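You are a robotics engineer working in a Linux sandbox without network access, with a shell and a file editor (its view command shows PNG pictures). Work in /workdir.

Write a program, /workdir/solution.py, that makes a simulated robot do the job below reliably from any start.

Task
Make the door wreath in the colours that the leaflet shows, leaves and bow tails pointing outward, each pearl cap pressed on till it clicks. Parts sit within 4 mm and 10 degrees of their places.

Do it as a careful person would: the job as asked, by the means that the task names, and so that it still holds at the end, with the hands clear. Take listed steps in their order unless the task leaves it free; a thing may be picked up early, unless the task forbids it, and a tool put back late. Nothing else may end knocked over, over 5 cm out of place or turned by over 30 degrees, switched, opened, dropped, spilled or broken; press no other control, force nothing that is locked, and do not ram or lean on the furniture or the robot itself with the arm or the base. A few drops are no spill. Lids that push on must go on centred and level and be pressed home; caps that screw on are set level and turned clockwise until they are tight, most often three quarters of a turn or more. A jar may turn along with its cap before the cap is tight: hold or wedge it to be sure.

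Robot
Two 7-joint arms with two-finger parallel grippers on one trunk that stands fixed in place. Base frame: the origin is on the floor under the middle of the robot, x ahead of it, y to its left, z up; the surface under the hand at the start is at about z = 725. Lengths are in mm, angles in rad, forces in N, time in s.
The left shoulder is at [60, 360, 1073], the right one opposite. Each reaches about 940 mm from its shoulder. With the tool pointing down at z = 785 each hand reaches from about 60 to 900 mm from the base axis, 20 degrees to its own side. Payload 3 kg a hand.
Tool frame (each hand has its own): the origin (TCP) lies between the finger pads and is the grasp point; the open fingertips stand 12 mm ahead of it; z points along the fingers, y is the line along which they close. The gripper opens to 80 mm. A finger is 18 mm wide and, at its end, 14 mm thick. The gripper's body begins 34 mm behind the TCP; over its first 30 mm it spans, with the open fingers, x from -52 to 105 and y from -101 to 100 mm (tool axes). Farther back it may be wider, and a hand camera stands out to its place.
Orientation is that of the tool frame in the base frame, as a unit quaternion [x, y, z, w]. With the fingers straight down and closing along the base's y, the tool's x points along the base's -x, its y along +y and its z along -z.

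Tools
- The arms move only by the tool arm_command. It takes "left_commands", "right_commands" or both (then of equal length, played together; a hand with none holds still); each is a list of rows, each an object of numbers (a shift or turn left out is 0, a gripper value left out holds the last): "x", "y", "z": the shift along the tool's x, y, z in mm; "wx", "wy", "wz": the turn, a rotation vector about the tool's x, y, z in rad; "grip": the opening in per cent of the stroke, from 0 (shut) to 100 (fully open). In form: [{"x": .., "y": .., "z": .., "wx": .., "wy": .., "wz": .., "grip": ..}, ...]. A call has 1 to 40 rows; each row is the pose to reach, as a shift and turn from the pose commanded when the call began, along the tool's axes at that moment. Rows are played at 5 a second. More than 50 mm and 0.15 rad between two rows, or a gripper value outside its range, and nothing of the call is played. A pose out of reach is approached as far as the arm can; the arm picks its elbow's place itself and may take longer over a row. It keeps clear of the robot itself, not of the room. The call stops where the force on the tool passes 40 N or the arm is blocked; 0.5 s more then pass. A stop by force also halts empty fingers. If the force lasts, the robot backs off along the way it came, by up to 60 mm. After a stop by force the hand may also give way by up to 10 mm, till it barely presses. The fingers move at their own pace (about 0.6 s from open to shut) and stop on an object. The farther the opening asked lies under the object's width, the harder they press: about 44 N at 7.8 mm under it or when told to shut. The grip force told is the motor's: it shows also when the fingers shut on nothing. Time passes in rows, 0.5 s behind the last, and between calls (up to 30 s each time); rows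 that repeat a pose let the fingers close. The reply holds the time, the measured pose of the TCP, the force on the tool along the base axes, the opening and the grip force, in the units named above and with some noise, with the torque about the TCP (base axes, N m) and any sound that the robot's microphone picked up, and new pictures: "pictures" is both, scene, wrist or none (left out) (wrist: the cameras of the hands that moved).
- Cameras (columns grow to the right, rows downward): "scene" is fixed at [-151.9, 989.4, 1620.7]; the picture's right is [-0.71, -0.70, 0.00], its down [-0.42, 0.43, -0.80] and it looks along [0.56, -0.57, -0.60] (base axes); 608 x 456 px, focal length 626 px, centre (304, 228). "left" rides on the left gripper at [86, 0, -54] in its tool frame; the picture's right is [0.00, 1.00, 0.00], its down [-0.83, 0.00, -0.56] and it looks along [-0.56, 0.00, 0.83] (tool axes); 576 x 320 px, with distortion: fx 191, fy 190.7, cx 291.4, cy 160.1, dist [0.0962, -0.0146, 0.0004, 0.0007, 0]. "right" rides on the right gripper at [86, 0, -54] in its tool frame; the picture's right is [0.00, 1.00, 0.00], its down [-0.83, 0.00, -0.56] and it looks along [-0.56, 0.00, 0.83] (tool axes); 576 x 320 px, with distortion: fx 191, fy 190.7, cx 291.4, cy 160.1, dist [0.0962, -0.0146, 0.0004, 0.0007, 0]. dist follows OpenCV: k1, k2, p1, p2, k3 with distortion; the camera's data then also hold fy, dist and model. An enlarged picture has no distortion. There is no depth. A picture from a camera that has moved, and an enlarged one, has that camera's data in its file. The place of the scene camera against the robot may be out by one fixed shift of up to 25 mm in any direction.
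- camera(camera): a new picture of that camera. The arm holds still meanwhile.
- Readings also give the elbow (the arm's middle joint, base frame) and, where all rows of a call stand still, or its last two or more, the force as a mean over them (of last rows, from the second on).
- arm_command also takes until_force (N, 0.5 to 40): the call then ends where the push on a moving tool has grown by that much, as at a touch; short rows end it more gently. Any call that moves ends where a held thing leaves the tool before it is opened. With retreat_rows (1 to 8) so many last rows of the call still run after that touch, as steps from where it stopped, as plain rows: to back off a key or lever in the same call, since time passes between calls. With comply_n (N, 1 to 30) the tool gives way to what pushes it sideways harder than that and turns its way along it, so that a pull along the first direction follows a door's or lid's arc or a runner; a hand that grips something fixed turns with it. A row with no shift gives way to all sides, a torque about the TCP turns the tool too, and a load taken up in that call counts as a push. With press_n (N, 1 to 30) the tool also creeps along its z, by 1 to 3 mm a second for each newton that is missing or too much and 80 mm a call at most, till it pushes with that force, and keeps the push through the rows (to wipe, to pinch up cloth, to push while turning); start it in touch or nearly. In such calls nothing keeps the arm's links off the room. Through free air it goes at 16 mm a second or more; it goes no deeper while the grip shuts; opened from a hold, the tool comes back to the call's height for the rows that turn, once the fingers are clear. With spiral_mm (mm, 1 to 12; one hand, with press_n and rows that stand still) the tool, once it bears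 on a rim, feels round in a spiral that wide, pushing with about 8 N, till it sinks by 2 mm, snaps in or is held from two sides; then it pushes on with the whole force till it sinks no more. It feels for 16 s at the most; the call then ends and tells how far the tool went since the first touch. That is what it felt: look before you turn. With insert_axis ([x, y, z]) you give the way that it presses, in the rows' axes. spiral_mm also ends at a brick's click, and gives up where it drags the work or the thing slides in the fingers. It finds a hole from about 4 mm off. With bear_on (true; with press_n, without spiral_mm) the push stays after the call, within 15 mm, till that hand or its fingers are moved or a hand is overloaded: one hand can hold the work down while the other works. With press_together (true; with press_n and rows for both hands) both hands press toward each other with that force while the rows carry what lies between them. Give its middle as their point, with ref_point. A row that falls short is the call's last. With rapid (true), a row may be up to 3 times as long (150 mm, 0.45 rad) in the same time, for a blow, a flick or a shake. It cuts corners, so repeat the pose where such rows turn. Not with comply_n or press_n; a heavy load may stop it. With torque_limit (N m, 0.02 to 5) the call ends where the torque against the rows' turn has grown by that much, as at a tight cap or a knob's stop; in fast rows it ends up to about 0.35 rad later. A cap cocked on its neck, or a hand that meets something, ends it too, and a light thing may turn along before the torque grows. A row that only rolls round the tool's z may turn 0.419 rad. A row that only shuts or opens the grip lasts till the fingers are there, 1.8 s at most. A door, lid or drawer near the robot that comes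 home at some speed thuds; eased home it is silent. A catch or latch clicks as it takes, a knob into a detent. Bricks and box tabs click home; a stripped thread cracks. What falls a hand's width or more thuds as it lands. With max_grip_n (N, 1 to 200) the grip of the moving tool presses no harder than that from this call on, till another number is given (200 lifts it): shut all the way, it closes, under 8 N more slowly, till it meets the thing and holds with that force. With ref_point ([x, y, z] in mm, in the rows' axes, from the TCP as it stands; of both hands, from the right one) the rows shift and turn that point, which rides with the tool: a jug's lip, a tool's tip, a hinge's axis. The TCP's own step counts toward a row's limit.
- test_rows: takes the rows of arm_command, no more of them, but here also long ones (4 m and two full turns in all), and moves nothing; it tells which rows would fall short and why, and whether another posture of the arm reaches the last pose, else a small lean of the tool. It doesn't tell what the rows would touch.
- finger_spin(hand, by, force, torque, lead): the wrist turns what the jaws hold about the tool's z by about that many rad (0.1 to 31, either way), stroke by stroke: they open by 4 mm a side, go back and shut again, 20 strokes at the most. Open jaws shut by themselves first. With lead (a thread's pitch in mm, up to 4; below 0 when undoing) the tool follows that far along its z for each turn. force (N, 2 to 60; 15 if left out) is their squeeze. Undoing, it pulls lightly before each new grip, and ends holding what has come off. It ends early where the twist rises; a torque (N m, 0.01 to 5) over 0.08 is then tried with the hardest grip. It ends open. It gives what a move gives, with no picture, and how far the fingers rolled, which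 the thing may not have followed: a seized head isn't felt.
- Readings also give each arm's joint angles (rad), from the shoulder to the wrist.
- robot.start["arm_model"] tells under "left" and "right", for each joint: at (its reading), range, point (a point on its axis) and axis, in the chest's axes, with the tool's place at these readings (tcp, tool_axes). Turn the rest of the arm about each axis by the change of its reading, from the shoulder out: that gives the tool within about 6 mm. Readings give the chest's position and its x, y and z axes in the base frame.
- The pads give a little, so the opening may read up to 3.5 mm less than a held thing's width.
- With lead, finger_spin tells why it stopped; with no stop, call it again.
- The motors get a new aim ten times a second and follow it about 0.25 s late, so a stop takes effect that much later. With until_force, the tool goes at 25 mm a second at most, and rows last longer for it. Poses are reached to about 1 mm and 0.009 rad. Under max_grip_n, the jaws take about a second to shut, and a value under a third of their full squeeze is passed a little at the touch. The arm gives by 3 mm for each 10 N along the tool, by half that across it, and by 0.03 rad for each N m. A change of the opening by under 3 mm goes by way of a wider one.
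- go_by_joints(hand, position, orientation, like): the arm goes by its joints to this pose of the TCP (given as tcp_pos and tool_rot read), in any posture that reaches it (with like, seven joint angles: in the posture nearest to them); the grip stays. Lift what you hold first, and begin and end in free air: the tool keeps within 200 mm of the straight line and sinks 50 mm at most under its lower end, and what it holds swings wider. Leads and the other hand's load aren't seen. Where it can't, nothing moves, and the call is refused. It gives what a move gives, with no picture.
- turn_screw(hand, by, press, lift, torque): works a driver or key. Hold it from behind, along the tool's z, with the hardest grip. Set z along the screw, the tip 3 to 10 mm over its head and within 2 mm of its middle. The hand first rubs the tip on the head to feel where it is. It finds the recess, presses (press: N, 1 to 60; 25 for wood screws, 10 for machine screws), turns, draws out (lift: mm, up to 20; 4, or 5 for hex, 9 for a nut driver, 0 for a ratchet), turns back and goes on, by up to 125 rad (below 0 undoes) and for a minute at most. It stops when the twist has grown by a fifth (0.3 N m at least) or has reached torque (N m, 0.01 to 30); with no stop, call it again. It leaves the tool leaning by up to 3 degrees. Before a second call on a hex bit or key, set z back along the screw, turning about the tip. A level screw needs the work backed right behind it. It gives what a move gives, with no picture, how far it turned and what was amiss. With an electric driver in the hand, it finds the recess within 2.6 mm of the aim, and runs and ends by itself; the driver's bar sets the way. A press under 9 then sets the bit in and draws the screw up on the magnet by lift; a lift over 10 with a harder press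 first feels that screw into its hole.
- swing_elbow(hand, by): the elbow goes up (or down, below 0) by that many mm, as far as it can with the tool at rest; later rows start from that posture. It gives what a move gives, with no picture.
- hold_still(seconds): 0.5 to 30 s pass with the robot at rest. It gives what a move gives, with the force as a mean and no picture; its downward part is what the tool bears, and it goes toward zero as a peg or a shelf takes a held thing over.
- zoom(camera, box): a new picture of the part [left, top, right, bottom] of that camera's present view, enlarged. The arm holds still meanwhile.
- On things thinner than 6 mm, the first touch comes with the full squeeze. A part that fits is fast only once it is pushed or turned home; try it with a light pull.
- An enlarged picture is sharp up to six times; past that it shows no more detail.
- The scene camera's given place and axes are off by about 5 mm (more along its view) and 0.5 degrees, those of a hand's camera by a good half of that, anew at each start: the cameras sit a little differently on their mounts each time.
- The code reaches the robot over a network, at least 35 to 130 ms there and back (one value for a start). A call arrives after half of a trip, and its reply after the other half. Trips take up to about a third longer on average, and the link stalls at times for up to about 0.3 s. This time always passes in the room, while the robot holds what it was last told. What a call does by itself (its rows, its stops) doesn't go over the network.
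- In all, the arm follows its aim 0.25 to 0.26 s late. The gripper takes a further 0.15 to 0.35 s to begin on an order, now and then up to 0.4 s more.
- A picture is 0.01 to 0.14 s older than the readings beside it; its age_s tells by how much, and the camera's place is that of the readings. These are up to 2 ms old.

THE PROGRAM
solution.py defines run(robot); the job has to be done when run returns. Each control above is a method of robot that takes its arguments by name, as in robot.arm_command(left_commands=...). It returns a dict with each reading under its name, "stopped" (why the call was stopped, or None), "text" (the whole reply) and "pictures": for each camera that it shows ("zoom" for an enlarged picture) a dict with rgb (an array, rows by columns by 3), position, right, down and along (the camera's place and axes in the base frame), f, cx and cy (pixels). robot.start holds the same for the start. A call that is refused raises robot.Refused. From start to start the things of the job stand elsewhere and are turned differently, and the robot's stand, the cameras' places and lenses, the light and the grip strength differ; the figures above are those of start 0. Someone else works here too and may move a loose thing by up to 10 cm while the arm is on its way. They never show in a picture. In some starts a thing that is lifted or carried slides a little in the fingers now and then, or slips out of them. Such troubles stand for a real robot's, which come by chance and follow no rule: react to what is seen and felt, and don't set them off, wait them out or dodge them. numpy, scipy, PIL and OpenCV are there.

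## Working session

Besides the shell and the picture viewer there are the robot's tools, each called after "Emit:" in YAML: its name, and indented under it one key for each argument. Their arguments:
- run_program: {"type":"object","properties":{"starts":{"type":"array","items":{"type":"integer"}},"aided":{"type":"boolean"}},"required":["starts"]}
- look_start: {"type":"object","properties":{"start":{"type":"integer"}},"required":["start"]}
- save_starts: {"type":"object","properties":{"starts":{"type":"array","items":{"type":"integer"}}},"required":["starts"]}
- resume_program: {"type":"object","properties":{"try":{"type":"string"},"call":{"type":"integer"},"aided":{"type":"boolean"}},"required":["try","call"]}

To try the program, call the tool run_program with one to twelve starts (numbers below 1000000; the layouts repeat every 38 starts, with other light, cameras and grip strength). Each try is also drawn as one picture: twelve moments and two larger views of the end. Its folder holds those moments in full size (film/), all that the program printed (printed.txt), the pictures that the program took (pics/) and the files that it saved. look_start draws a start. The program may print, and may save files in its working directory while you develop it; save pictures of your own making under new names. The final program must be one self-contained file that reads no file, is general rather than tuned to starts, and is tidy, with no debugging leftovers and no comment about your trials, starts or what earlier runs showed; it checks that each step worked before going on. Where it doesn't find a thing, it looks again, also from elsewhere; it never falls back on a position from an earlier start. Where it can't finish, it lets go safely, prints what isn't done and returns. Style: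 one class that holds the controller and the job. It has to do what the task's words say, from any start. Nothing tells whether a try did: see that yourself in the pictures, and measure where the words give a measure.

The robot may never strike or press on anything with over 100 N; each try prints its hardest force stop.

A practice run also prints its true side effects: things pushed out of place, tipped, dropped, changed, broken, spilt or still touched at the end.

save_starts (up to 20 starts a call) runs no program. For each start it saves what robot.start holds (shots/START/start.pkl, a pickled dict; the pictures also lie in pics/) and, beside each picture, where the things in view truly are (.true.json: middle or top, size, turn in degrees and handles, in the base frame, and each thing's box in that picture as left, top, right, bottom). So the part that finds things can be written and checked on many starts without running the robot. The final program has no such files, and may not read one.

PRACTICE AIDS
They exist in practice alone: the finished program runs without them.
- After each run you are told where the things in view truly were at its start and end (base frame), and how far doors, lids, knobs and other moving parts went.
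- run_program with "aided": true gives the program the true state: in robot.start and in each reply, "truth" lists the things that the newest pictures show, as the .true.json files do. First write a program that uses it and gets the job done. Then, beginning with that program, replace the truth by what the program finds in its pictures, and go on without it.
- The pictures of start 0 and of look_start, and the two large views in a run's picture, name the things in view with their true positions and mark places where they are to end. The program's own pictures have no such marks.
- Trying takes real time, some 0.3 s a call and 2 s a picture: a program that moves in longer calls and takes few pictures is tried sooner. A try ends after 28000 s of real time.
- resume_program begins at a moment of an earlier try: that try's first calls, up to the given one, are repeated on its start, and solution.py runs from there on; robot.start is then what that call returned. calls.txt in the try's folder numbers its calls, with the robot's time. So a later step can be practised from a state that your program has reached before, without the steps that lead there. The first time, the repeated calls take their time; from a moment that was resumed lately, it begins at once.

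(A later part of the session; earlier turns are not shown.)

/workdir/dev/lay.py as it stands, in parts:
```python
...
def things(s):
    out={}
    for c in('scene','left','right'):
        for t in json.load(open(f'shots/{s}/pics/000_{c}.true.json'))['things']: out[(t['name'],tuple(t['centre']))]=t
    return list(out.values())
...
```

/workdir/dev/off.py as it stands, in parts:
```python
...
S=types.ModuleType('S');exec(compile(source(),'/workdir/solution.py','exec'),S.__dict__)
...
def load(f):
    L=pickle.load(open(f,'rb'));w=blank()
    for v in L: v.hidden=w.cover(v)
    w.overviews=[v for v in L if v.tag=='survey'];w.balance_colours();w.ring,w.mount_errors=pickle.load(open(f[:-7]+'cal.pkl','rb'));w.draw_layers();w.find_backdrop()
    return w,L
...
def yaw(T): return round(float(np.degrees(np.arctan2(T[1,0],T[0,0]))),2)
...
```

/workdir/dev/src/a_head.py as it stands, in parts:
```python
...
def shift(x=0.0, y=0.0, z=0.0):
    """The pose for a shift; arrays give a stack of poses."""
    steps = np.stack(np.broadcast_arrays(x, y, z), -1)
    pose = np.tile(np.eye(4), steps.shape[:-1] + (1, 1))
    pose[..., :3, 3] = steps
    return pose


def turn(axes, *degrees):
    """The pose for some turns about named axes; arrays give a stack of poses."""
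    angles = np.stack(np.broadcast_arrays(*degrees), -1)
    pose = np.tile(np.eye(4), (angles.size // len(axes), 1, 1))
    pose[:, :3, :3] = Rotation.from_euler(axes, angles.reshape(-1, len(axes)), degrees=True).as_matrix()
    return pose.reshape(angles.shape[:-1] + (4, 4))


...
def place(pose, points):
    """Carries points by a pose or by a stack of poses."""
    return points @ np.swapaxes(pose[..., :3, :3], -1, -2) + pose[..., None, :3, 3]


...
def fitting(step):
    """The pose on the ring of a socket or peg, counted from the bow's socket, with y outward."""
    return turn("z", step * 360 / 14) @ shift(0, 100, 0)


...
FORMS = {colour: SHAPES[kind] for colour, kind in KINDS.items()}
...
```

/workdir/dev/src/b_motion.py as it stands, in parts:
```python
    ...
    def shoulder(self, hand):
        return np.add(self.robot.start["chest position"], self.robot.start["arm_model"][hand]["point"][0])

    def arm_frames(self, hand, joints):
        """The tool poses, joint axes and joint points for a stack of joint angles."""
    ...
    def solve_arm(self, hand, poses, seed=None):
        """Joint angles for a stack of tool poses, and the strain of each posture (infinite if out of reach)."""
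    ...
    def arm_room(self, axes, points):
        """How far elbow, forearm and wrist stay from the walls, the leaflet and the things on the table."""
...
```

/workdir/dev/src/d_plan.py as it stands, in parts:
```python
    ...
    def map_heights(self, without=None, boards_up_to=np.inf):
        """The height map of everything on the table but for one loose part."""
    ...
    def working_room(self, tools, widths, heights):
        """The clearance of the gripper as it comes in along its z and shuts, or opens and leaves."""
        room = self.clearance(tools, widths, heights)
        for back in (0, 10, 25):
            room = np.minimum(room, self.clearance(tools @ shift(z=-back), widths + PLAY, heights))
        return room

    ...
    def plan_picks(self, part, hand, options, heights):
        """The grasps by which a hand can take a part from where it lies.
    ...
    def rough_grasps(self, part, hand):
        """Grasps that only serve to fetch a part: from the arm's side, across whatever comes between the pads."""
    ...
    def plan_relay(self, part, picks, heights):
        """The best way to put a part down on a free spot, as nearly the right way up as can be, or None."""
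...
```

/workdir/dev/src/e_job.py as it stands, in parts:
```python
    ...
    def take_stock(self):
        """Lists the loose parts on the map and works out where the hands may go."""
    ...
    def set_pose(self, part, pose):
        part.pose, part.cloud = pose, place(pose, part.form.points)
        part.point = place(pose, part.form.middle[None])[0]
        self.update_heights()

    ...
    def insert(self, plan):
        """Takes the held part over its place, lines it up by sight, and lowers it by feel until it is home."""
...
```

```bash
cd /workdir; cat dev/src/c_vision.py
```

```text
    # ---- finding outlines ----

    def score(self, view, colour):
        """How much each pixel looks like a colour; the step at the outline of such a thing is about 1."""
        if colour not in view.scores:
            rgb = cv2.GaussianBlur(view.rgb.astype(np.float32), (0, 0), 0.6) * self.white_balance[view.hand] + 3
            if colour not in HUES:
                view.scores[colour] = np.log(rgb.min(-1) + 10) / np.float32(0.45)
            else:
                hue, saturation, _ = cv2.split(cv2.cvtColor(rgb.astype(np.float32), cv2.COLOR_RGB2HSV))
                low, high, least = HUES[colour]
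                inside = (high - low) / 2 - np.abs((hue - (low + high) / 2 + 180) % 360 - 180)
                view.scores[colour] = np.clip(0.5 + np.minimum(inside / 4, (saturation - least) / 0.16), 0, 1)
        return view.scores[colour].astype(np.float32)

    @staticmethod
    def sample(image, pixels):
        flat = np.asarray(pixels, np.float32).reshape(-1, pixels.shape[-2], 2)
        values = cv2.remap(image, flat, None, cv2.INTER_LINEAR, borderMode=cv2.BORDER_REPLICATE)
        return values.reshape(pixels.shape[:-1] + image.shape[2:])

    def cover(self, view, held=()):
        """The pixels hidden by the fingers and by some bodies in the tool frame."""
        hidden = np.zeros(view.rgb.shape[:2], np.uint8)
        for piece in finger_pieces(view.opening) + [piece for piece, _ in held]:
            pixels = self.project(view, place(view.tool, piece))[0]
            cv2.fillConvexPoly(hidden, cv2.convexHull(np.clip(pixels, -2e4, 2e4).astype(np.int32)), 1)
        return cv2.dilate(hidden, np.ones((9, 9), np.uint8)) > 0

    def outline(self, view, bodies, screens):
        """Points on the outline of coloured convex pieces that shows among some others: place, normal and colour."""
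        hulls = []
        for index, (piece, colour) in enumerate([*bodies, *screens]):
            pixels, seen = self.project(view, piece)
            if seen[:, 2].min() > 15 and (pixels.max(0) > 0).all() and (pixels.min(0) < view.rgb.shape[1::-1]).all():
                order = cv2.convexHull(pixels.astype(np.float32), returnPoints=False)[:, 0]
                hulls.append((np.linalg.norm(seen.mean(0)), piece[order], pixels[order], LOOKS.index(colour) + 1, index))
        labels = np.zeros(view.rgb.shape[:2], np.uint8)
        rows = [np.zeros((0, 8))]
        for _, corners, pixels, label, index in sorted(hulls, key=lambda hull: -hull[0]):
            cv2.fillConvexPoly(labels, np.rint(pixels * 8).astype(np.int32), label, shift=3)
            if index >= len(bodies):
                continue
            corners = np.c_[corners, pixels]
            sides = np.roll(corners, -1, 0) - corners
            lengths = np.linalg.norm(sides[:, 3:], axis=1) + 1e-9
            along = np.arange(0, lengths.sum(), 4.0)
            side = np.searchsorted(np.cumsum(lengths), along)
            share = 1 - (np.cumsum(lengths)[side] - along) / lengths[side]
            normals = sides[side][:, [4, 3]] * [1, -1] / lengths[side, None]
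            rows.append(np.c_[corners[side] + share[:, None] * sides[side], normals, np.full(len(side), label)])
        rows = np.concatenate(rows)
        rows = rows[((rows[:, 3:5] > 5) & (rows[:, 3:5] < np.array(labels.shape[::-1]) - 6)).all(1)]
        inner, outer = (tuple(np.rint(rows[:, 3:5] + k * rows[:, 5:7]).astype(int).T[::-1]) for k in (-1.5, 2.5))
        rows = rows[(labels[inner] == rows[:, 7]) & (labels[outer] != rows[:, 7]) & ~view.hidden[outer]]
        return rows[:, :3], rows[:, 5:7], rows[:, 7].astype(int) - 1

    def edges(self, view, bodies, reach, screens=()):
        """Looks across a predicted outline for the real one: the gaps in mm, and the directions they lie in."""
        points, normals, labels = self.outline(view, bodies, screens)
        if not len(points):
            return Record(points=points, ways=points, gaps=np.zeros(0), found=np.zeros(0, bool))
        pixels, seen = self.project(view, points)
        ways = np.c_[normals, -(normals * seen[:, :2]).sum(1) / seen[:, 2]] * view.focus[0] / seen[:, 2:]
        scale = np.linalg.norm(ways, axis=1)
        span = int(max(3, reach * np.median(scale)))
        window = int(np.clip(0.6 * np.median(scale), 2, 5))
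        probes = pixels[:, None] + np.arange(-span - window, span + window + 1)[:, None] * normals[:, None]
        profiles = np.zeros(probes.shape[:2])
        for label in set(labels):
            profiles[labels == label] = self.sample(self.score(view, LOOKS[label]), probes[labels == label])
        kernel = np.linspace(1, 0.4, window)
        steps = ndimage.correlate1d(profiles, np.r_[kernel[::-1], 0, -kernel] / kernel.sum())[:, window:-window]
        steps = np.maximum(steps, -steps * np.take([REVERSAL.get(look, 0) for look in LOOKS], labels)[:, None])
        steps[self.sample(view.hidden.astype(np.float32), probes[:, window:-window]) > 0] = 0
        worth = np.tanh(steps) * (1 - 0.3 * np.abs(np.linspace(-1, 1, 2 * span + 1)))
        best = np.clip(worth.argmax(1), 1, 2 * span - 1)
        before, peak, after = (steps[np.arange(len(best)), best + k] for k in (-1, 0, 1))
        nudge = np.clip(0.5 * (after - before) / np.maximum(2 * peak - before - after, 1e-6), -1, 1)
        return Record(points=points, ways=ways / scale[:, None] @ self.camera_pose(view)[:3, :3].T,
                      gaps=(best - span + nudge) / scale, found=peak > 0.25)

    @staticmethod
    def leverage(edges, pose):
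        """How the gaps close per shift and turn about the axes of a pose."""
        ways = edges.ways @ pose[:3, :3]
        return np.c_[ways, np.cross(place(np.linalg.inv(pose), edges.points), ways)]

    @staticmethod
    def robust_step(rows, gaps, scale, spread, prior):
        """The step that closes most of the gaps, held to a prior step with some spread."""
        step = np.zeros(len(spread))
        for _ in range(4):
            weights = 1 / (1 + ((gaps - rows @ step) / scale) ** 2) / (3 * scale) ** 2
            step = np.linalg.solve(rows.T * weights @ rows + np.diag(spread ** -2.0),
                                   rows.T * weights @ gaps + prior / spread ** 2)
        return step

    def align(self, views, bodies, pose, spread, reach=5.0, screens=()):
        """Fits the pose of coloured pieces to pictures, with a spread for each axis of shift and turn.

        It also gives the share of the outline that matches, and how many more points match than don't.
        """
        start, spread = pose, np.r_[spread[:3], np.radians(spread[3:])] + 1e-4
        for reach in np.r_[np.geomspace(reach, 1.5, 5), 1.5, 1.5]:
            edges = [self.edges(view, moved(pose, bodies), reach, screens) for view in views]
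            rows = np.concatenate([self.leverage(e, pose)[e.found] for e in edges])
            gaps = np.concatenate([e.gaps[e.found] for e in edges])
            pose = pose @ twist(self.robust_step(rows, gaps, reach / 4, spread, offset(pose, start)))
        matches = [e.found & (np.abs(e.gaps) < 0.7) for e in edges]
        shares = [match.sum() / max(len(match), 25) for match in matches]
        return Record(pose=pose, share=(min(shares) + np.mean(shares)) / 2, support=(2 * np.hstack(matches) - 1).sum())

    @staticmethod
    def bodies(colour, pose=np.eye(4)):
        return moved(pose, [(piece, colour) for piece in FORMS[colour].pieces] + FORMS[colour].marks)

    def held_bodies(self):
        return self.bodies(self.held.part.colour, self.held.pose)

    def silhouette(self, view, colour, point):
        """The patch of a colour nearest to a point: the distance field round it and its reach in all directions."""
        patch = cv2.morphologyEx((self.score(view, colour) > 0.5).astype(np.uint8), cv2.MORPH_CLOSE, np.ones((5, 5)))
        labels = ndimage.label(patch)[0]
        solid = np.argwhere(cv2.erode(patch, np.ones((9, 9))))
        if not len(solid):
            return None
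        nearest = solid[np.linalg.norm(solid[:, ::-1] - self.project(view, point[None])[0], axis=1).argmin()]
        patch = ndimage.binary_fill_holes(labels == labels[tuple(nearest)])
        away = cv2.GaussianBlur(ndimage.distance_transform_edt(~(patch | view.hidden)).astype(np.float32), (0, 0), 1.5)
        pixels = np.argwhere(patch)[:, ::-1]
        ways = lathe((1, 0), sides=24)[:, :2]
        return Record(field=np.dstack([away, np.gradient(away, axis=1), np.gradient(away, axis=0)]), ways=ways,
                      reach=(pixels @ ways.T).max(0))

    def rough_poses(self, views, colour, point):
        """The few poses, out of all the ways a part can lie, in which it best fills its patches in the pictures."""
        form = FORMS[colour]
        corners, solid = form.corners - form.middle, form.solid
        poses = np.concatenate([shift(*point) @ turn("ZXY", np.arange(0, 360, 25), *lean) for lean in LEANS])
        patches = [self.silhouette(view, colour, point) for view in views]
        if None in patches:
            return []
        for iteration in range(14):
            rows, gaps = [], []
            arms = corners @ poses[:, :3, :3].transpose(0, 2, 1)
            for view, patch in zip(views, patches):
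                pixels, seen = self.project(view, arms + poses[:, None, :3, 3])
                values = self.sample(patch.field, pixels) * solid[:, None]
                reach = pixels @ patch.ways.T
                short = np.maximum(patch.reach - reach.max(1), 0)
                ways = np.concatenate([-values[..., 1:], patch.ways * (short[..., None] > 0)], 1)
                ways = ways @ self.camera_pose(view)[:3, :2].T
                levers = np.concatenate([arms, np.take_along_axis(arms, reach.argmax(1)[..., None], 1)], 1)
                rows.append(np.concatenate([ways, np.cross(levers, ways) / 20 * (iteration > 1)], 2))
                gaps.append(np.c_[values[..., 0], short] * seen[..., 2].mean(1, keepdims=True) / view.focus[0])
            rows, gaps = np.concatenate(rows, 1), np.concatenate(gaps, 1)
            weighted = rows.transpose(0, 2, 1) / (1 + (gaps[:, None] / 5) ** 2)
            step = np.linalg.solve(weighted @ rows + np.eye(6), weighted @ gaps[..., None])[..., 0]
            poses[:, :3, :3] = Rotation.from_rotvec(step[:, 3:] / 20).as_matrix() @ poses[:, :3, :3]
            poses[:, :3, 3] += step[:, :3]
        lowest = place(poses, corners)[..., 2].min(1)
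        misfit = np.log1p(gaps).mean(1) + 0.02 * np.maximum(np.abs(lowest - TABLE - 8) - 12, 0)
        best = []
        for pose in poses[np.argsort(misfit)[:80]] @ shift(*-form.middle):
            if len(best) < 4 and all(form.tree.query(place(np.linalg.inv(other) @ pose, form.corners))[0].max() > 4
                                     for other in best):
                best.append(pose)
        return best

    def fit_part(self, views, colour, point):
        """The best fit of a loose part near a point, or None."""
        if colour == "white":
            return self.fit_pearl(views, point)
        fits = [self.align(views, self.bodies(colour), pose, [20, 20, 20, 30, 30, 30], 5, self.screens(point))
                for pose in self.rough_poses(views, colour, point)]
        return max(fits, key=lambda fit: fit.share, default=None)

    def fit_pearl(self, views, point):
        """The best fit of a pearl cap near a point, or None; one that has rolled over shows its flat face and hole."""
        centred = shift(*-FORMS["white"].middle)
        bodies = self.bodies("white", centred)
        fits = [self.align(views, bodies, shift(*(point + step)), [20, 20, 20, 0, 0, 0], 9)
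                for step in lathe((0, 0), (9, 0), sides=4)[3:]]
        upright = max(fits, key=lambda fit: fit.share)
        fits = [self.align(views, bodies, upright.pose @ turn("ZX", yaw, lean), [3, 3, 3, 20, 20, 0], 3)
                for lean, step in ((25, 120), (80, 40), (115, 40), (150, 72), (180, 360)) for yaw in range(0, 360, step)]
        fit = max(fits, key=lambda fit: fit.support)
        if fit.support < upright.support + 25:
            fit = upright
        fit.pose = fit.pose @ turn("z", np.degrees(np.arctan2(fit.pose[2, 1], fit.pose[2, 0]))) @ centred
        inside = self.project(views[0], place(fit.pose, FORMS["white"].points))[0]
        tints = [self.sample(self.score(views[0], colour), inside) for colour in KINDS if colour != "white"]
        return fit if np.max(tints, 0).mean() < 0.3 else None

    def screens(self, point):
        """What there is of the wreath round a point."""
        bodies = moved(self.ring, sum(self.wreath_bodies(), []))
        return [body for body in bodies if np.linalg.norm(body[0].mean(0) - point) < 110]

    def calibrate(self, views):
        """Fits the ring's pose and both cameras' places on their hands to pictures of the bare ring."""
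        spread = np.r_[20, 20, 0.02, 1e-4, 1e-4, 0.1, np.tile([3, 3, 3, 0.01, 0.01, 0.01], 2)]
        start = self.ring
        for reach in (9, 7, 5, 4, 3, 2, 1.5, 1.5, 1.5):
            rows, gaps, shares = [], [], []
            for view in views:
                edges = self.edges(view, moved(self.ring, BARE_RING), reach)
                camera = -self.leverage(edges, self.camera_pose(view))
                rows.append(np.hstack([self.leverage(edges, self.ring)]
                                      + [camera * (hand == view.hand) for hand in HANDS])[edges.found])
                gaps.append(edges.gaps[edges.found])
                shares.append((np.abs(gaps[-1]) < 0.7).sum() / max(len(edges.gaps), 25))
            prior = np.r_[offset(self.ring, start), -np.concatenate([self.mount_errors[hand] for hand in HANDS])]
            step = self.robust_step(np.concatenate(rows), np.concatenate(gaps), reach / 4, spread, prior)
            self.ring = self.ring @ twist(step[:6])
            for hand, change in zip(HANDS, step[6:].reshape(2, 6)):
                self.mount_errors[hand] = self.mount_errors[hand] + change
        return float(np.median(shares))

    # ---- the map of the table ----

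    def balance_colours(self):
        """Takes the grey of the table as each camera's white."""
        for hand in HANDS:
            pixels = [view.rgb[:200, 100:-100].reshape(-1, 3) for view in self.overviews if view.hand == hand]
            pixels = np.concatenate(pixels).astype(float)
            grey = np.median(pixels[np.ptp(pixels, axis=1) < 0.25 * pixels.max(1)], 0)
            self.white_balance[hand] = (grey.mean() / grey).astype(np.float32)
        for view in self.overviews:
            view.scores.clear()

    def draw_layers(self):
        """Maps of the table from above, each cell from the nearest picture: colours, spots and brightness slopes."""
        nearest = np.full(GROUND.shape[:2], np.inf)
        around = np.rint(lathe((18 / CELL, 0), sides=12)[:, :2]).astype(int)
        self.layers = {}
        for view in self.overviews:
            pixels, seen = self.project(view, GROUND + [0, 0, BOARD])
            layers = {colour: self.sample(self.score(view, colour), pixels) for colour in HUES}
            light = self.sample(self.score(view, "white"), pixels)
            coloured = np.max([layers[colour] for colour in HUES], 0)
            disc = cv2.getStructuringElement(cv2.MORPH_ELLIPSE, (19, 19))
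            layers["white"] = cv2.morphologyEx(light, cv2.MORPH_TOPHAT, disc) * (1 - coloured)
            layers["dark"] = cv2.morphologyEx(light, cv2.MORPH_BLACKHAT, disc[::2, ::2]) * layers["wood"]
            layers["spot"] = light - np.sort([np.roll(light, step, (0, 1)) for step in around], 0)[-3]
            layers["rise_x"], layers["rise_y"] = np.gradient(cv2.GaussianBlur(light, (0, 0), 1.0))
            shown = (seen[..., 2] > 0) & (np.abs(pixels[..., 0] - 288) < 280) & (np.abs(pixels[..., 1] - 105) < 100)
            shown &= self.sample(view.hidden.astype(np.float32), pixels) == 0
            distance = np.where(shown, np.linalg.norm(seen, axis=-1), np.inf)
            better = distance < nearest
            nearest[better] = distance[better]
            for name, layer in layers.items():
                self.layers.setdefault(name, np.zeros_like(layer))[better] = layer[better]

    def find_ring(self):
        """The ring's pose from the map: a wooden band round a hole, turned so that the sockets' colours match."""
        radius = np.hypot(*np.mgrid[-62:63, -62:63]) * CELL
        band, hole = (radius > 82) & (radius < 118), radius < 74
        wood = np.max([self.layers[colour] for colour in HUES], 0)
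        match = cv2.filter2D(wood, -1, (band / band.sum() - hole / hole.sum()).astype(np.float32))
        row, column = np.unravel_index(match.argmax(), match.shape)
        if match.max() < 0.5:
            return None
        poses = shift(MAP_X[row], MAP_Y[column], TABLE) @ turn("z", np.arange(360))
        spots = self.cells(place(poses, np.array([fitting(step)[:3, 3] for step in (0,) + SOCKETS])))
        red, green = (cv2.GaussianBlur(self.layers[colour], (0, 0), 3)[spots] for colour in ("red", "green"))
        return poses[(3 * red[:, 0] + green[:, 1:].sum(1)).argmax()]

    def find_line(self, rise, length, centres, yaws):
        """The pose (x across, y along) of the straight line on which the brightness rises most."""
        rise = cv2.GaussianBlur(np.clip(rise, -0.25, 0.25), (0, 0), 1.0)
        line = grid([0], np.linspace(-length / 2, length / 2, 60), [0])
        fits = []
        for yaw in yaws:
            strength = rise[self.cells(centres[:, None] + place(turn("z", yaw), line))].mean(1)
            fits.append((strength.max(), shift(*centres[strength.argmax()]) @ turn("z", yaw)))
        strength, pose = max(fits, key=lambda fit: fit[0])
        return pose if strength > 0.06 else None

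    def find_backdrop(self):
        """Finds the foot of the leaflet and the wall at the table's right end."""
        self.leaflet = self.find_line(self.layers["rise_x"], LEAFLET.width,
                                      grid(np.arange(700, 1020, 2), np.arange(-150, 300, 6), [TABLE]), range(-16, 17))
        self.wall = self.find_line(-self.layers["rise_y"], 400, grid([500], np.arange(-740, -420, 2), [TABLE]),
                                   range(-105, -74))

    def loose_parts(self, colour):
        """The things of a colour that lie on the map away from the wreath and the leaflet."""
        layer = self.layers[colour]
        if colour == "white":
            mask, least, most, height = layer > 0.8, 100, 800, 19
        else:
            mask, least, most, height = cv2.morphologyEx(layer, cv2.MORPH_CLOSE, np.ones((3, 3))) > 0.5, 260, 9000, 32
        labels, _ = ndimage.label(mask & self.open_ground(colour))
        parts = []
        for index, box in enumerate(ndimage.find_objects(labels), 1):
            patch = labels[box] == index
            if least <= patch.sum() * CELL ** 2 <= most and max(patch.shape) * CELL < 160:
                cloud = GROUND[box][patch]
                likeness = 1.0
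                if colour == "white":
                    narrow, wide = np.linalg.eigvalsh(np.cov(cloud[:, :2].T))
                    likeness = np.percentile(self.layers["spot"][box][patch], 75)
                    likeness *= (narrow / wide) ** 0.3 * min(len(cloud) * CELL ** 2 / 200, 1)
                reach = min(np.linalg.norm((cloud.mean(0) - self.shoulder(hand))[:2]) for hand in HANDS)
                if likeness > 0.5 and reach < 940:
                    top = cloud + [0, 0, height + self.boards[box][patch].max() - TABLE]
                    parts.append(loose_part(colour, cloud.mean(0) + [0, 0, 12], top, likeness))
        return parts

    def open_ground(self, colour):
        """The cells in which a patch of this colour is neither part of the wreath nor a picture on the leaflet."""
        own = np.zeros(GROUND.shape[:2], np.uint8)
        for piece, piece_colour in sum(self.wreath_bodies(), [(HANGER, "red"), (HANGER, "white")]):
            if piece_colour == colour:
                corners = np.transpose(self.cells(place(self.ring, piece))[::-1]).astype(np.int32)
                cv2.fillConvexPoly(own, cv2.convexHull(corners), 1)
        own = ndimage.binary_dilation(own, iterations=6)
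        return ~own & (self.backdrop_heights(0) < TABLE + 1)

    def wreath_bodies(self):
        """The fittings that show, and the parts that sit on the wreath, in the ring's frame."""
        done = [spot for spot in self.places if spot.filled]
        covered = [(KINDS[spot.colour], spot.step) for spot in done if spot.step in PEGS]
        fittings = [holder(kind, step) for kind in STEPS for step in STEPS[kind] if (kind, step) not in covered]
        return fittings, [body for spot in done for body in self.bodies(spot.colour, spot.pose)]

    def backdrop_heights(self, margin):
        """The height map of the leaflet and the walls; where they haven't been found, of where they could be."""
        heights = np.full(GROUND.shape[:2], TABLE)
        if self.leaflet is None:
            heights[GROUND[..., 0] > 820] = 2000
        else:
            behind, aside, _ = place(np.linalg.inv(self.leaflet), GROUND).transpose(2, 0, 1)
            slope = np.clip((behind + margin) / np.tan(np.radians(LEAFLET.lean)), 0, LEAFLET.length)
            heights += slope * (np.abs(aside) < LEAFLET.width / 2 + 10 + 2 * margin)
            heights[behind > LEAFLET.depth] = 2000
        heights[place(np.linalg.inv(self.wall_pose()), GROUND)[..., 0] > -margin] = 2000
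        return heights

    def board_heights(self):
        """The height map of the wooden boards and the sockets on them."""
        wood = (self.layers["wood"] > 0.5) & (self.layers["yellow"] < 0.3)
        wood &= np.linalg.norm(GROUND - self.ring[:3, 3], axis=-1) > 126
        wood = cv2.morphologyEx(wood.astype(np.uint8), cv2.MORPH_OPEN, np.ones((7, 7)))
        boards = np.zeros(wood.shape, np.uint8)
        for contour in cv2.findContours(wood, cv2.RETR_EXTERNAL, cv2.CHAIN_APPROX_SIMPLE)[0]:
            if cv2.contourArea(contour) * CELL ** 2 > 15000:
                cv2.fillConvexPoly(boards, np.rint(cv2.boxPoints(cv2.minAreaRect(contour))).astype(np.int32), 1)
        parts = np.max([self.layers[colour] for colour in KINDS if colour != "white"], 0)
        holes = (cv2.blur(self.layers["dark"], (3, 3)) > 0.8) & (cv2.blur(parts, (7, 7)) < 0.15)
        holes &= ndimage.binary_erosion(boards, iterations=8) & (ndimage.maximum_filter(self.layers["white"], 13) < 1.3)
        return TABLE + BOARD * boards + 10.0 * ndimage.binary_dilation(holes, np.ones((3, 3)), iterations=3)

    def blossom_order(self, view):
        """The blossoms' colours from the bow to the hanger in the leaflet's picture of the finished wreath, or None."""
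        aside, up = np.meshgrid(np.arange(35.0, 175.0, 0.5), np.arange(14.0, 98.0, 0.5))
        panel = place(self.leaflet @ turn("y", LEAFLET.lean), np.dstack([0 * up, aside, up]))
        rgb = self.sample(view.rgb, self.project(view, panel)[0]).astype(np.float32)
        hue, saturation, value = cv2.split(cv2.cvtColor(rgb / np.median(rgb, (0, 1)), cv2.COLOR_RGB2HSV))
        levels = {}
        for colour in ("pink", "yellow", "purple"):
            apart = (hue - np.mean(HUES[colour][:2]) + 180) % 360 - 180
            likeness = (saturation * value * np.exp(-(apart / 20) ** 2)).ravel()
            best = np.argsort(likeness)[-120:]
            if np.median(likeness[best]) < 0.06:
                return None
            levels[colour] = np.median(up.ravel()[best])
        order = sorted(levels, key=levels.get)
        return order if np.diff([levels[colour] for colour in order]).min() > 8 else None
```

```bash
cd /workdir; cat dev/t_plan.py dev/off.py dev/trace.py dev/sm.py dev/lay.py dev/build.py; ls runs shots
```

```text
import sys;sys.path.insert(0,'dev')
t0=__import__('time').time()
from off import *
from lay import things
print('import',time.time()-t0,{k:len(f.grasps.poses) for k,f in S.SHAPES.items()})
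COL={'leaf':'green','ribb':'red','pear':'white','pink':'pink','yell':'yellow','purp':'purple'}
for f in FILES:
    w,L=load(f);w.take_stock();n=int(f.split('start')[1][:-8])
    print(f[5:-8],end='')
    wanted=[("green",s) for s in S.SOCKETS]+[(['pink','yellow','purple'][abs(s)//2-1],s) for s in S.PEGS]+[("white",s) for s in S.PEGS]+[("red",0)]
    w.places=[S.Record(colour=c,step=s,seat=S.fitting(s)@S.shift(z=S.FORMS[c].seat),filled=False) for c,s in wanted]
    T=things(n);out=[]
    for c in('green','pink','yellow','purple','white','red'):
        for p in sorted([p for p in w.loose if p.colour==c],key=lambda p:np.linalg.norm(p.point-w.ring[:3,3])):
            t=min([t for t in T if COL.get(t['name'][:4])==c]+[dict(centre=[0,0,0])],key=lambda t:np.linalg.norm(p.point-t['centre']))
            if np.linalg.norm(p.point-t['centre'])>20: t=dict(centre=np.r_[p.point[:2],w.boards[w.cells(p.point)].clip(0,733)+9],yaw=0)
            R=S.turn('z',t['yaw']+{'red':180,'green':0}.get(c,30))@p.form.rest;pts=p.form.corners;mid=(pts.min(0)+pts.max(0))/2
            pose=S.shift(*(t['centre']-S.place(R,mid[None])[0]))@R;w.set_pose(p,pose)
            t0=time.time();pl=w.plan(p,w.free_places(c));s=c[0]+':'
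            for k in range(3):
                if pl is None: s+='NONE%s'%p.point.round();break
                s+='%s%s(%.1f,%.0f/%.0f)'%(pl.hand[0],pl.place.step if pl.place else 'R',pl.cost,S.tilt(p.pose@pl.grasp),S.tilt(pl.target@pl.grasp))
                if pl.place: break
                w.set_pose(p,pl.target);pl=w.plan(p,w.free_places(c))
            w.fill(pl.place if pl and pl.place else w.free_places(c)[0],w.ring@(pl.place if pl and pl.place else w.free_places(c)[0]).seat,p);(pl is None or pl.cost>2.5 or 'R' in s) and out.append(s+('%.0fs'%(time.time()-t0) if time.time()-t0>4 else ''))
    print('  ',' '.join(out),flush=True)
import sys,pickle,glob,time,types
import numpy as np,cv2
sys.path.insert(0,'/workdir/dev')
from build import source
np.set_printoptions(suppress=True,precision=2,linewidth=200)
S=types.ModuleType('S');exec(compile(source(),'/workdir/solution.py','exec'),S.__dict__)
START=pickle.load(open('/workdir/shots/0/start.pkl','rb'))
def blank(): return S.WreathMaker(types.SimpleNamespace(start=START))
def load(f):
    L=pickle.load(open(f,'rb'));w=blank()
    for v in L: v.hidden=w.cover(v)
    w.overviews=[v for v in L if v.tag=='survey'];w.balance_colours();w.ring,w.mount_errors=pickle.load(open(f[:-7]+'cal.pkl','rb'));w.draw_layers();w.find_backdrop()
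    return w,L
def show(w,v,bodies,reach=1.5):
    im=v.rgb.copy();e=w.edges(v,bodies,reach)
    for p,f,g in zip(w.project(v,e.points)[0],e.found,e.gaps): cv2.circle(im,tuple(int(round(x)) for x in p),1,(0,255,255) if f and abs(g)<.7 else (255,0,255),-1)
    return im
def save(ims,cols,name='dev/m1.png',k=1):
    ims=[cv2.resize(i,(int(576*k),int(320*k)),interpolation=cv2.INTER_AREA) if k else i for i in ims]
    while len(ims)%cols: ims.append(ims[0]*0)
    cv2.imwrite(name,np.vstack([np.hstack(ims[i:i+cols]) for i in range(0,len(ims),cols)])[:,:,::-1])
def yaw(T): return round(float(np.degrees(np.arctan2(T[1,0],T[0,0]))),2)
FILES=sorted(glob.glob('runs/01[01]_*/log.pkl'))
def restore(f):
    d=pickle.load(open(f,'rb'));w=blank()
    for v in d['views']:
        v.rgb=cv2.imdecode(v.png,-1);v.hidden=np.unpackbits(v.hid)[:v.rgb.shape[0]*v.rgb.shape[1]].reshape(v.rgb.shape[:2])>0;v.scores={}
    w.white_balance,w.mount_errors,w.ring=d['wb'],d['me'],d['ring']
    return w,d


# ---- development trace ----
import pickle, time, os, sys, traceback
np.set_printoptions(suppress=True, precision=1, linewidth=220)
_T = open('trace.txt', 'w'); _S = Record(n=0, truth=[], k=0, t0=time.process_time(), rng=np.random.default_rng(), inject=0.0); os.makedirs('fits', exist_ok=True)
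def _t(*a): print(*a, file=_T, flush=True)
def _p(T): return '%s y%.0f t%.0f' % (T[:3, 3], np.degrees(np.arctan2(T[1, 0], T[0, 0])), np.degrees(np.arccos(np.clip(T[2, 2], -1, 1))))
def _d(a, b): o = offset(a, b); return np.r_[o[:3], np.degrees(o[3:])]
def _wrap(name):
    def deco(f):
        old = getattr(WreathMaker, name); setattr(WreathMaker, name, lambda self, *a, **k: f(old, self, *a, **k))
    return deco
class _Robot:
    def __init__(self, robot): self._r = robot; self.start = robot.start; self.Refused = robot.Refused
    def __getattr__(self, name):
        def f(**k):
            _S.n += 1; w = _S.w
            try: r = getattr(self._r, name)(**k)
            except Exception as e: _t('  #%d' % _S.n, name, 'REFUSED', e); raise
            if 'truth' in r and r['truth']: _S.truth = r['truth']
            h = k.get('hand') or ('left' if 'left_commands' in k else 'right' if 'right_commands' in k else None)
            heard = [l for l in r['text'].splitlines() if 'heard' in l]
            who = [f.name for f in traceback.extract_stack() if f.name not in ('<lambda>', '_', 'call', 'f')][-2:]
            if who[0] == 'push' and not h: h = _S.h
            _S.h = h
            if name == 'arm_command' or r['stopped'] or heard or (h and w.holds(h)):
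                if h: _t('  #%d' % _S.n, '/'.join(who), h[0], np.array(r[h + '_tcp_pos']), 'F', np.array(r[h + '_contact_force']), 'w', r[h + '_grip_width'], r['stopped'] or '', *heard)
                else: _t('  #%d' % _S.n, name, *heard)
            if 'press_n' in k: _t('     dt %.1f' % (r['clock'] - w.readings['clock']), [l for l in r['text'].splitlines() if not l.startswith(('left_', 'right_', 'clock', 'chest', 'heard'))])
            return r
        return f
@_wrap('__init__')
def _(old, self, robot): _S.w = self; old(self, _Robot(robot))
def _overlay(self, views, bodies, pose, tag, screens=()):
    ims = []
    for v in views[-3:]:
        im = v.rgb.copy(); e = self.edges(v, moved(pose, bodies), 1.5, screens)
        for p, f, g in zip(self.project(v, e.points)[0], e.found, e.gaps): cv2.circle(im, tuple(int(round(x)) for x in p), 1, (0, 255, 255) if f and abs(g) < .7 else (255, 0, 255), -1)
        ims.append(im)
    _S.k += 1; cv2.imwrite('fits/%03d_%s.jpg' % (_S.k, tag), np.hstack(ims)[:, :, ::-1])
def _dump(self, views, **k):
    vs = [Record(**{**{a: b for a, b in vars(v).items() if a not in ('scores', 'rgb', 'hidden')}, 'png': cv2.imencode('.png', v.rgb)[1], 'hid': np.packbits(v.hidden)}) for v in views]
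    pickle.dump({**dict(views=vs, wb=self.white_balance, me=self.mount_errors, ring=self.ring, places=self.places, truth=_S.truth), **k}, open('fits/%03d.pkl' % _S.k, 'wb'))
def _truth(colour, pose):
    pts = FORMS[colour].corners; mid = place(pose, ((pts.min(0) + pts.max(0)) / 2)[None])[0]
    ts = sorted([t for t in _S.truth if np.linalg.norm(mid - t['centre']) < 15 and KINDS[colour] in t['name']], key=lambda t: np.linalg.norm(mid - t['centre']))
    return ' truth-fit %s y%s t%s' % (ts[0]['centre'] - mid, ts[0]['yaw'], ts[0]['tilt']) if ts else ''
@_wrap('align')
def _(old, self, views, bodies, pose, spread, reach=5.0, screens=()):
    r = old(self, views, bodies, pose, spread, reach, screens); who = sys._getframe(2).f_code.co_name
    if who not in ('fit_part', 'fit_pearl', '<listcomp>'):
        _overlay(self, views, bodies, r.pose, who, screens); _dump(self, views, bodies=bodies, pose=pose, spread=spread, reach=reach, screens=screens)
        _t('  fit', _S.k, who, 'q%.2f' % r.share, _d(pose, r.pose), _truth(bodies[0][1], r.pose @ self.held.pose if who == 'measure_held' else r.pose) if who != 'follow_ring' else '')
    return r
@_wrap('measure_held')
def _(old, self):
    old(self)
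    if _S.inject and getattr(self.held, 'tested', 0) == 0 and _S.rng.random() < _S.inject:
        a = _S.rng.uniform(0, 6.28); d = _S.rng.uniform(2, 3.5) * np.array([np.cos(a), np.sin(a)]); self.held.pose = shift(*d) @ self.held.pose; _t('  INJECT', d)
    self.held.tested = 1
@_wrap('fit_part')
def _(old, self, views, colour, point):
    r = old(self, views, colour, point); _overlay(self, views, self.bodies(colour), shift(*point) if r is None else r.pose, 'locate'); _dump(self, views, colour=colour, point=point)
    _t('  fit', _S.k, 'locate', colour, point, 'q%.2f' % (r.share if r else 0), *(() if r is None else (_p(r.pose), 'low %.1f' % place(r.pose, FORMS[colour].corners)[:, 2].min(), _truth(colour, r.pose))))
    return r
@_wrap('plan')
def _(old, self, part, places):
    r = old(self, part, places)
    if r is None or r.place is None or r.cost > 3: pickle.dump({k: v for k, v in vars(self).items() if k in ('ring', 'places', 'boards', 'surroundings', 'tabletop', 'leaflet', 'wall', 'setbacks')} | dict(loose=[Record(**{a: b for a, b in vars(p).items() if a not in ('views', 'form')}, me=p is part) for p in self.loose]), open('fits/%03d_plan.pkl' % _S.k, 'wb'))
    _t('PLAN', '#%d' % _S.n, part.colour, 'NONE' if r is None else '%s to %s cost %.1f w %.0f tilt %.0f/%.0f grasp %s target %s' % (r.hand, r.place.step if r.place else 'RELAY', r.cost, r.width, tilt(part.pose @ r.grasp), tilt(r.target @ r.grasp), _p(r.grasp), _p(r.target)))
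    return r
@_wrap('take_stock')
def _(old, self):
    old(self); _t('STOCK #%d' % _S.n, _p(self.ring), 'leaflet', _p(self.leaflet), 'wall', None if self.wall is None else _p(self.wall), [sum(p.colour == c for p in self.loose) for c in KINDS], *[self.mount_errors[h] * [1, 1, 1, 57, 57, 57] for h in HANDS])
    _S.k += 1; _dump(self, self.overviews, leaflet=self.leaflet, wall=self.wall)
    im = np.repeat(np.clip((self.map_heights() - TABLE) * 5, 0, 255).astype(np.uint8)[..., None], 3, 2); cv2.imwrite('fits/%03d_map.png' % _S.k, im[::-1, ::-1])
@_wrap('attempt')
def _(old, self, name, *actions):
    def act():
        try:
            for action in actions: action()
        except Exception as e: _t('TROUBLE #%d' % _S.n, name + ':', e, [f.name for f in traceback.extract_tb(e.__traceback__) if f.name not in ('<lambda>', '_', 'act', 'f')]); raise
    r = old(self, name, act); _t('-- #%d' % _S.n, name, r, 'clock %.0f cpu %.0f' % (self.readings['clock'], time.process_time() - _S.t0)); return r
import sys,re,glob
def summary(d):
    out=[];cur='';notable=False
    for l in open(d+'/trace.txt'):
        l=l.rstrip()
        if l.startswith('STOCK'): cur+=' SURVEY'
        elif l.startswith('PLAN'):
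            m=re.match(r'PLAN (#\d+) (\w+) (\w)\w+ to (\S+) cost (\S+) w (\d+) tilt (\S+)',l)
            cur+=' %s %s%s'%m.group(1,3,4)+(' c%s t%s'%m.group(5,7) if float(m[5])>2 else '') if m else ' NONE'
        elif l.startswith('  fit'):
            m=re.match(r'  fit (\d+) (\w+).* q(\d\.\d\d)',l);k={'locate':'L','pick':'P','measure_held':'H','follow_ring':'R','pose_in_place':'C'}.get(m[2],m[2])
            v=re.search(r'q\d\.\d\d \[([^\]]*)\]',l);big=v and k in'HRC' and max(abs(float(x)) for x in v[1].split()[:3])
            if float(m[3])<.6 or big and big>2.5: cur+=' %s%s:%s'%(k,m[1],m[3][1:])+('/%.1f'%big if big and big>2.5 else '')
        elif 'INJECT' in l: cur+=' INJ'
        elif 'insert/swing' in l: cur+=' i'
        elif 'insert/push' in l: cur+='p'+('*' if 'snap' in l else '')
        elif 'click_pearl/push' in l: cur+=' CLICK'+('*' if 'snap' in l else '')
        elif 'make_room/set_op' in l: cur+=' PULL'
        elif l.startswith('TROUBLE'): cur+=' !'+re.sub(r' [a-z ]+:','',l[8:].split(' [')[0],count=1)[:70]
        elif 'heard' in l: cur+='*' if 'snap' in l else ' <%s>'%l.split('heard')[-1][2:22]
        elif l.startswith('--'):
            m=re.match(r'-- #\d+ (\w+) .*(True|False)',l);out.append(m[1][:3]+cur);cur='';last=l
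    return out,last
if __name__=='__main__':
    for a in sys.argv[1:]:
        for d in sorted(glob.glob('/workdir/runs/'+a.replace('/','_start')+('' if '/' in a else '_*'))):
            out,last=summary(d);plain=[l for l in out if re.fullmatch(r'(\w{3} #\d+ [lr]-?\d (i|ip\*|i\*)|get SURVEY SURVEY|che|cle)',l)]
            print(d[14:],len(plain),'plain;',last[3:]);print(' | '.join(l for l in out if l not in plain))
import json,numpy as np,glob
def things(s):
    out={}
    for c in('scene','left','right'):
        for t in json.load(open(f'shots/{s}/pics/000_{c}.true.json'))['things']: out[(t['name'],tuple(t['centre']))]=t
    return list(out.values())
if __name__=='__main__':
  for s in range(38):
    T=things(s);r=[t for t in T if t['name']=='wreath ring'][0];a=np.radians(r['yaw']-90)
    c=np.array(r['centre'][:2])+13.5*np.array([np.cos(a),np.sin(a)])
    F=np.array([c+100*np.array([np.cos(a+k*2*np.pi/14),np.sin(a+k*2*np.pi/14)]) for k in range(-6,7)])
    dl=np.hypot(*(F-[60,360]).T);dr=np.hypot(*(F-[60,-360]).T)
    far=[f"{t['name'][:3]}{min(np.hypot(t['centre'][0]-60,abs(t['centre'][1])-360),999):.0f}" for t in T if t is not r and np.hypot(t['centre'][0]-60,abs(t['centre'][1])-360)>790]
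    odd=[f"{t['name'][:3]}/{t['tilt']}" for t in T if not(t['tilt']==0 or t['name'][0]=='l' and 20<t['tilt']<26)]
    print(s,len(T),c.round(),r['yaw'],'pegL',dl[::2].max().round(),'sockR',np.sort(dr[1::2])[-3:].round(),'bowR',dr[6].round(),'sockL',dl[1::2].max().round(),' '.join(far),'|',' '.join(odd))
import sys
def source(): return ''.join(open(f'/workdir/dev/src/{n}.py').read()+('\n' if n[0] in 'bcd' else '') for n in('a_head','a_init','b_motion','c_vision','d_plan','e_job'))
if __name__=='__main__':
    s=source()
    if len(sys.argv)>1: s+=open('/workdir/dev/trace.py').read()
    open('/workdir/solution.py','w').write(s);compile(s,'s','exec');print(len(s.splitlines()),'lines')
runs:
003_start1
004_start3
005_start13
006_start13
007_start13
008_start13
009_start13
010_start1
010_start11
010_start19
010_start20
010_start23
010_start27
010_start30
010_start32
010_start34
010_start35
010_start5
010_start9
011_start1
011_start11
011_start19
011_start27
011_start30
011_start34
011_start35
011_start9
012_start0
012_start13
012_start22
012_start7

shots:
0
1
10
11
12
13
14
15
16
17
18
19
2
20
21
22
23
24
25
26
27
28
29
3
30
31
32
33
34
35
36
37
38
39
4
5
6
7
8
9
```

```bash
cd /workdir; cat > dev/t_30.py <<'E'
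import sys;sys.path.insert(0,'dev')
from off import *
from lay import things
f='runs/011_start30/log.pkl'
w,L=load(f);w.take_stock()
wanted=[("green",s) for s in S.SOCKETS]+[(['pink','yellow','purple'][abs(s)//2-1],s) for s in S.PEGS]+[("white",s) for s in S.PEGS]+[("red",0)]
w.places=[S.Record(colour=c,step=s,seat=S.fitting(s)@S.shift(z=S.FORMS[c].seat),filled=False) for c,s in wanted]
T=things(30)
print('leaflet',w.leaflet[:3,3],yaw(w.leaflet),'wall',w.wall[:3,3],yaw(w.wall))
p=min([p for p in w.loose if p.colour=='green'],key=lambda p:np.linalg.norm(p.point[:2]-[891,-121]))
t=min(T,key=lambda t:np.linalg.norm(p.point-t['centre']));print(t)
R=S.turn('z',t['yaw'])@p.form.rest;pts=p.form.corners;mid=(pts.min(0)+pts.max(0))/2
pose=S.shift(*(t['centre']-S.place(R,mid[None])[0]))@R;w.set_pose(p,pose)
print([ (q.colour,q.point.round()) for q in w.loose if np.linalg.norm(q.point-p.point)<120])
H=w.map_heights(p)
for hand in S.HANDS:
  for name,o in(('std',p.form.grasps),('rough',w.rough_grasps(p,hand))):
    idx=np.flatnonzero((p.pose@o.poses)[:,2,2]<-.45);tools=p.pose@o.poses[idx]
    clear=w.working_room(tools,o.widths[idx],w.map_heights(p,p.cloud[:,2].min()))>0
    wr=np.linalg.norm(tools[clear][:,:3,3]-207*tools[clear][:,:3,2]-w.shoulder(hand),axis=1)
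    j,s=w.solve_arm(hand,tools[clear]);P,ax,pt=w.arm_frames(hand,j)
    ok=np.abs(P-tools[clear]).max((1,2))<.5 if len(j) else []
    print(hand,name,len(o.poses),len(idx),clear.sum(),np.sort(wr)[:5],np.sum(ok),np.isfinite(s).sum(),w.arm_room(ax,pt)[ok] if np.sum(ok) else '')
    pk=w.plan_picks(p,hand,o,H);print('  picks',len(pk.costs),np.sort(pk.costs)[:5])
    if len(pk.costs): r=w.plan_relay(p,pk,H);print('  relay',r and r.cost)
im=np.repeat(np.clip((w.map_heights()-725)*5,0,255).astype(np.uint8)[...,None],3,2);cv2.imwrite('dev/m1.png',im[::-1,::-1])
E
python dev/t_30.py
```

```text
leaflet [828. 192. 725.] -5.0 wall [ 500. -510.  725.] -90.0
{'name': 'leaf sprig', 'centre': [890.0, -124.0, 733.0], 'size': [37.0, 49.0, 30.0], 'yaw': 163.0, 'tilt': 23, 'foot_top_z': [709.0, 756.0], 'box': [334, 205, 356, 224]}
[('green', array([ 794., -158.,  737.])), ('green', array([ 891., -121.,  736.]))]
left std 1166 768 0 [] 0.0 0 
  picks 0 []
left rough 146 146 0 [] 0.0 0 
  picks 0 []
right std 1166 768 0 [] 0.0 0 
  picks 0 []
right rough 248 248 9 [764.52 765.54 766.9  768.38 770.03] 3 0 [ 7.75  7.78 -1.16]
  picks 0 []
```

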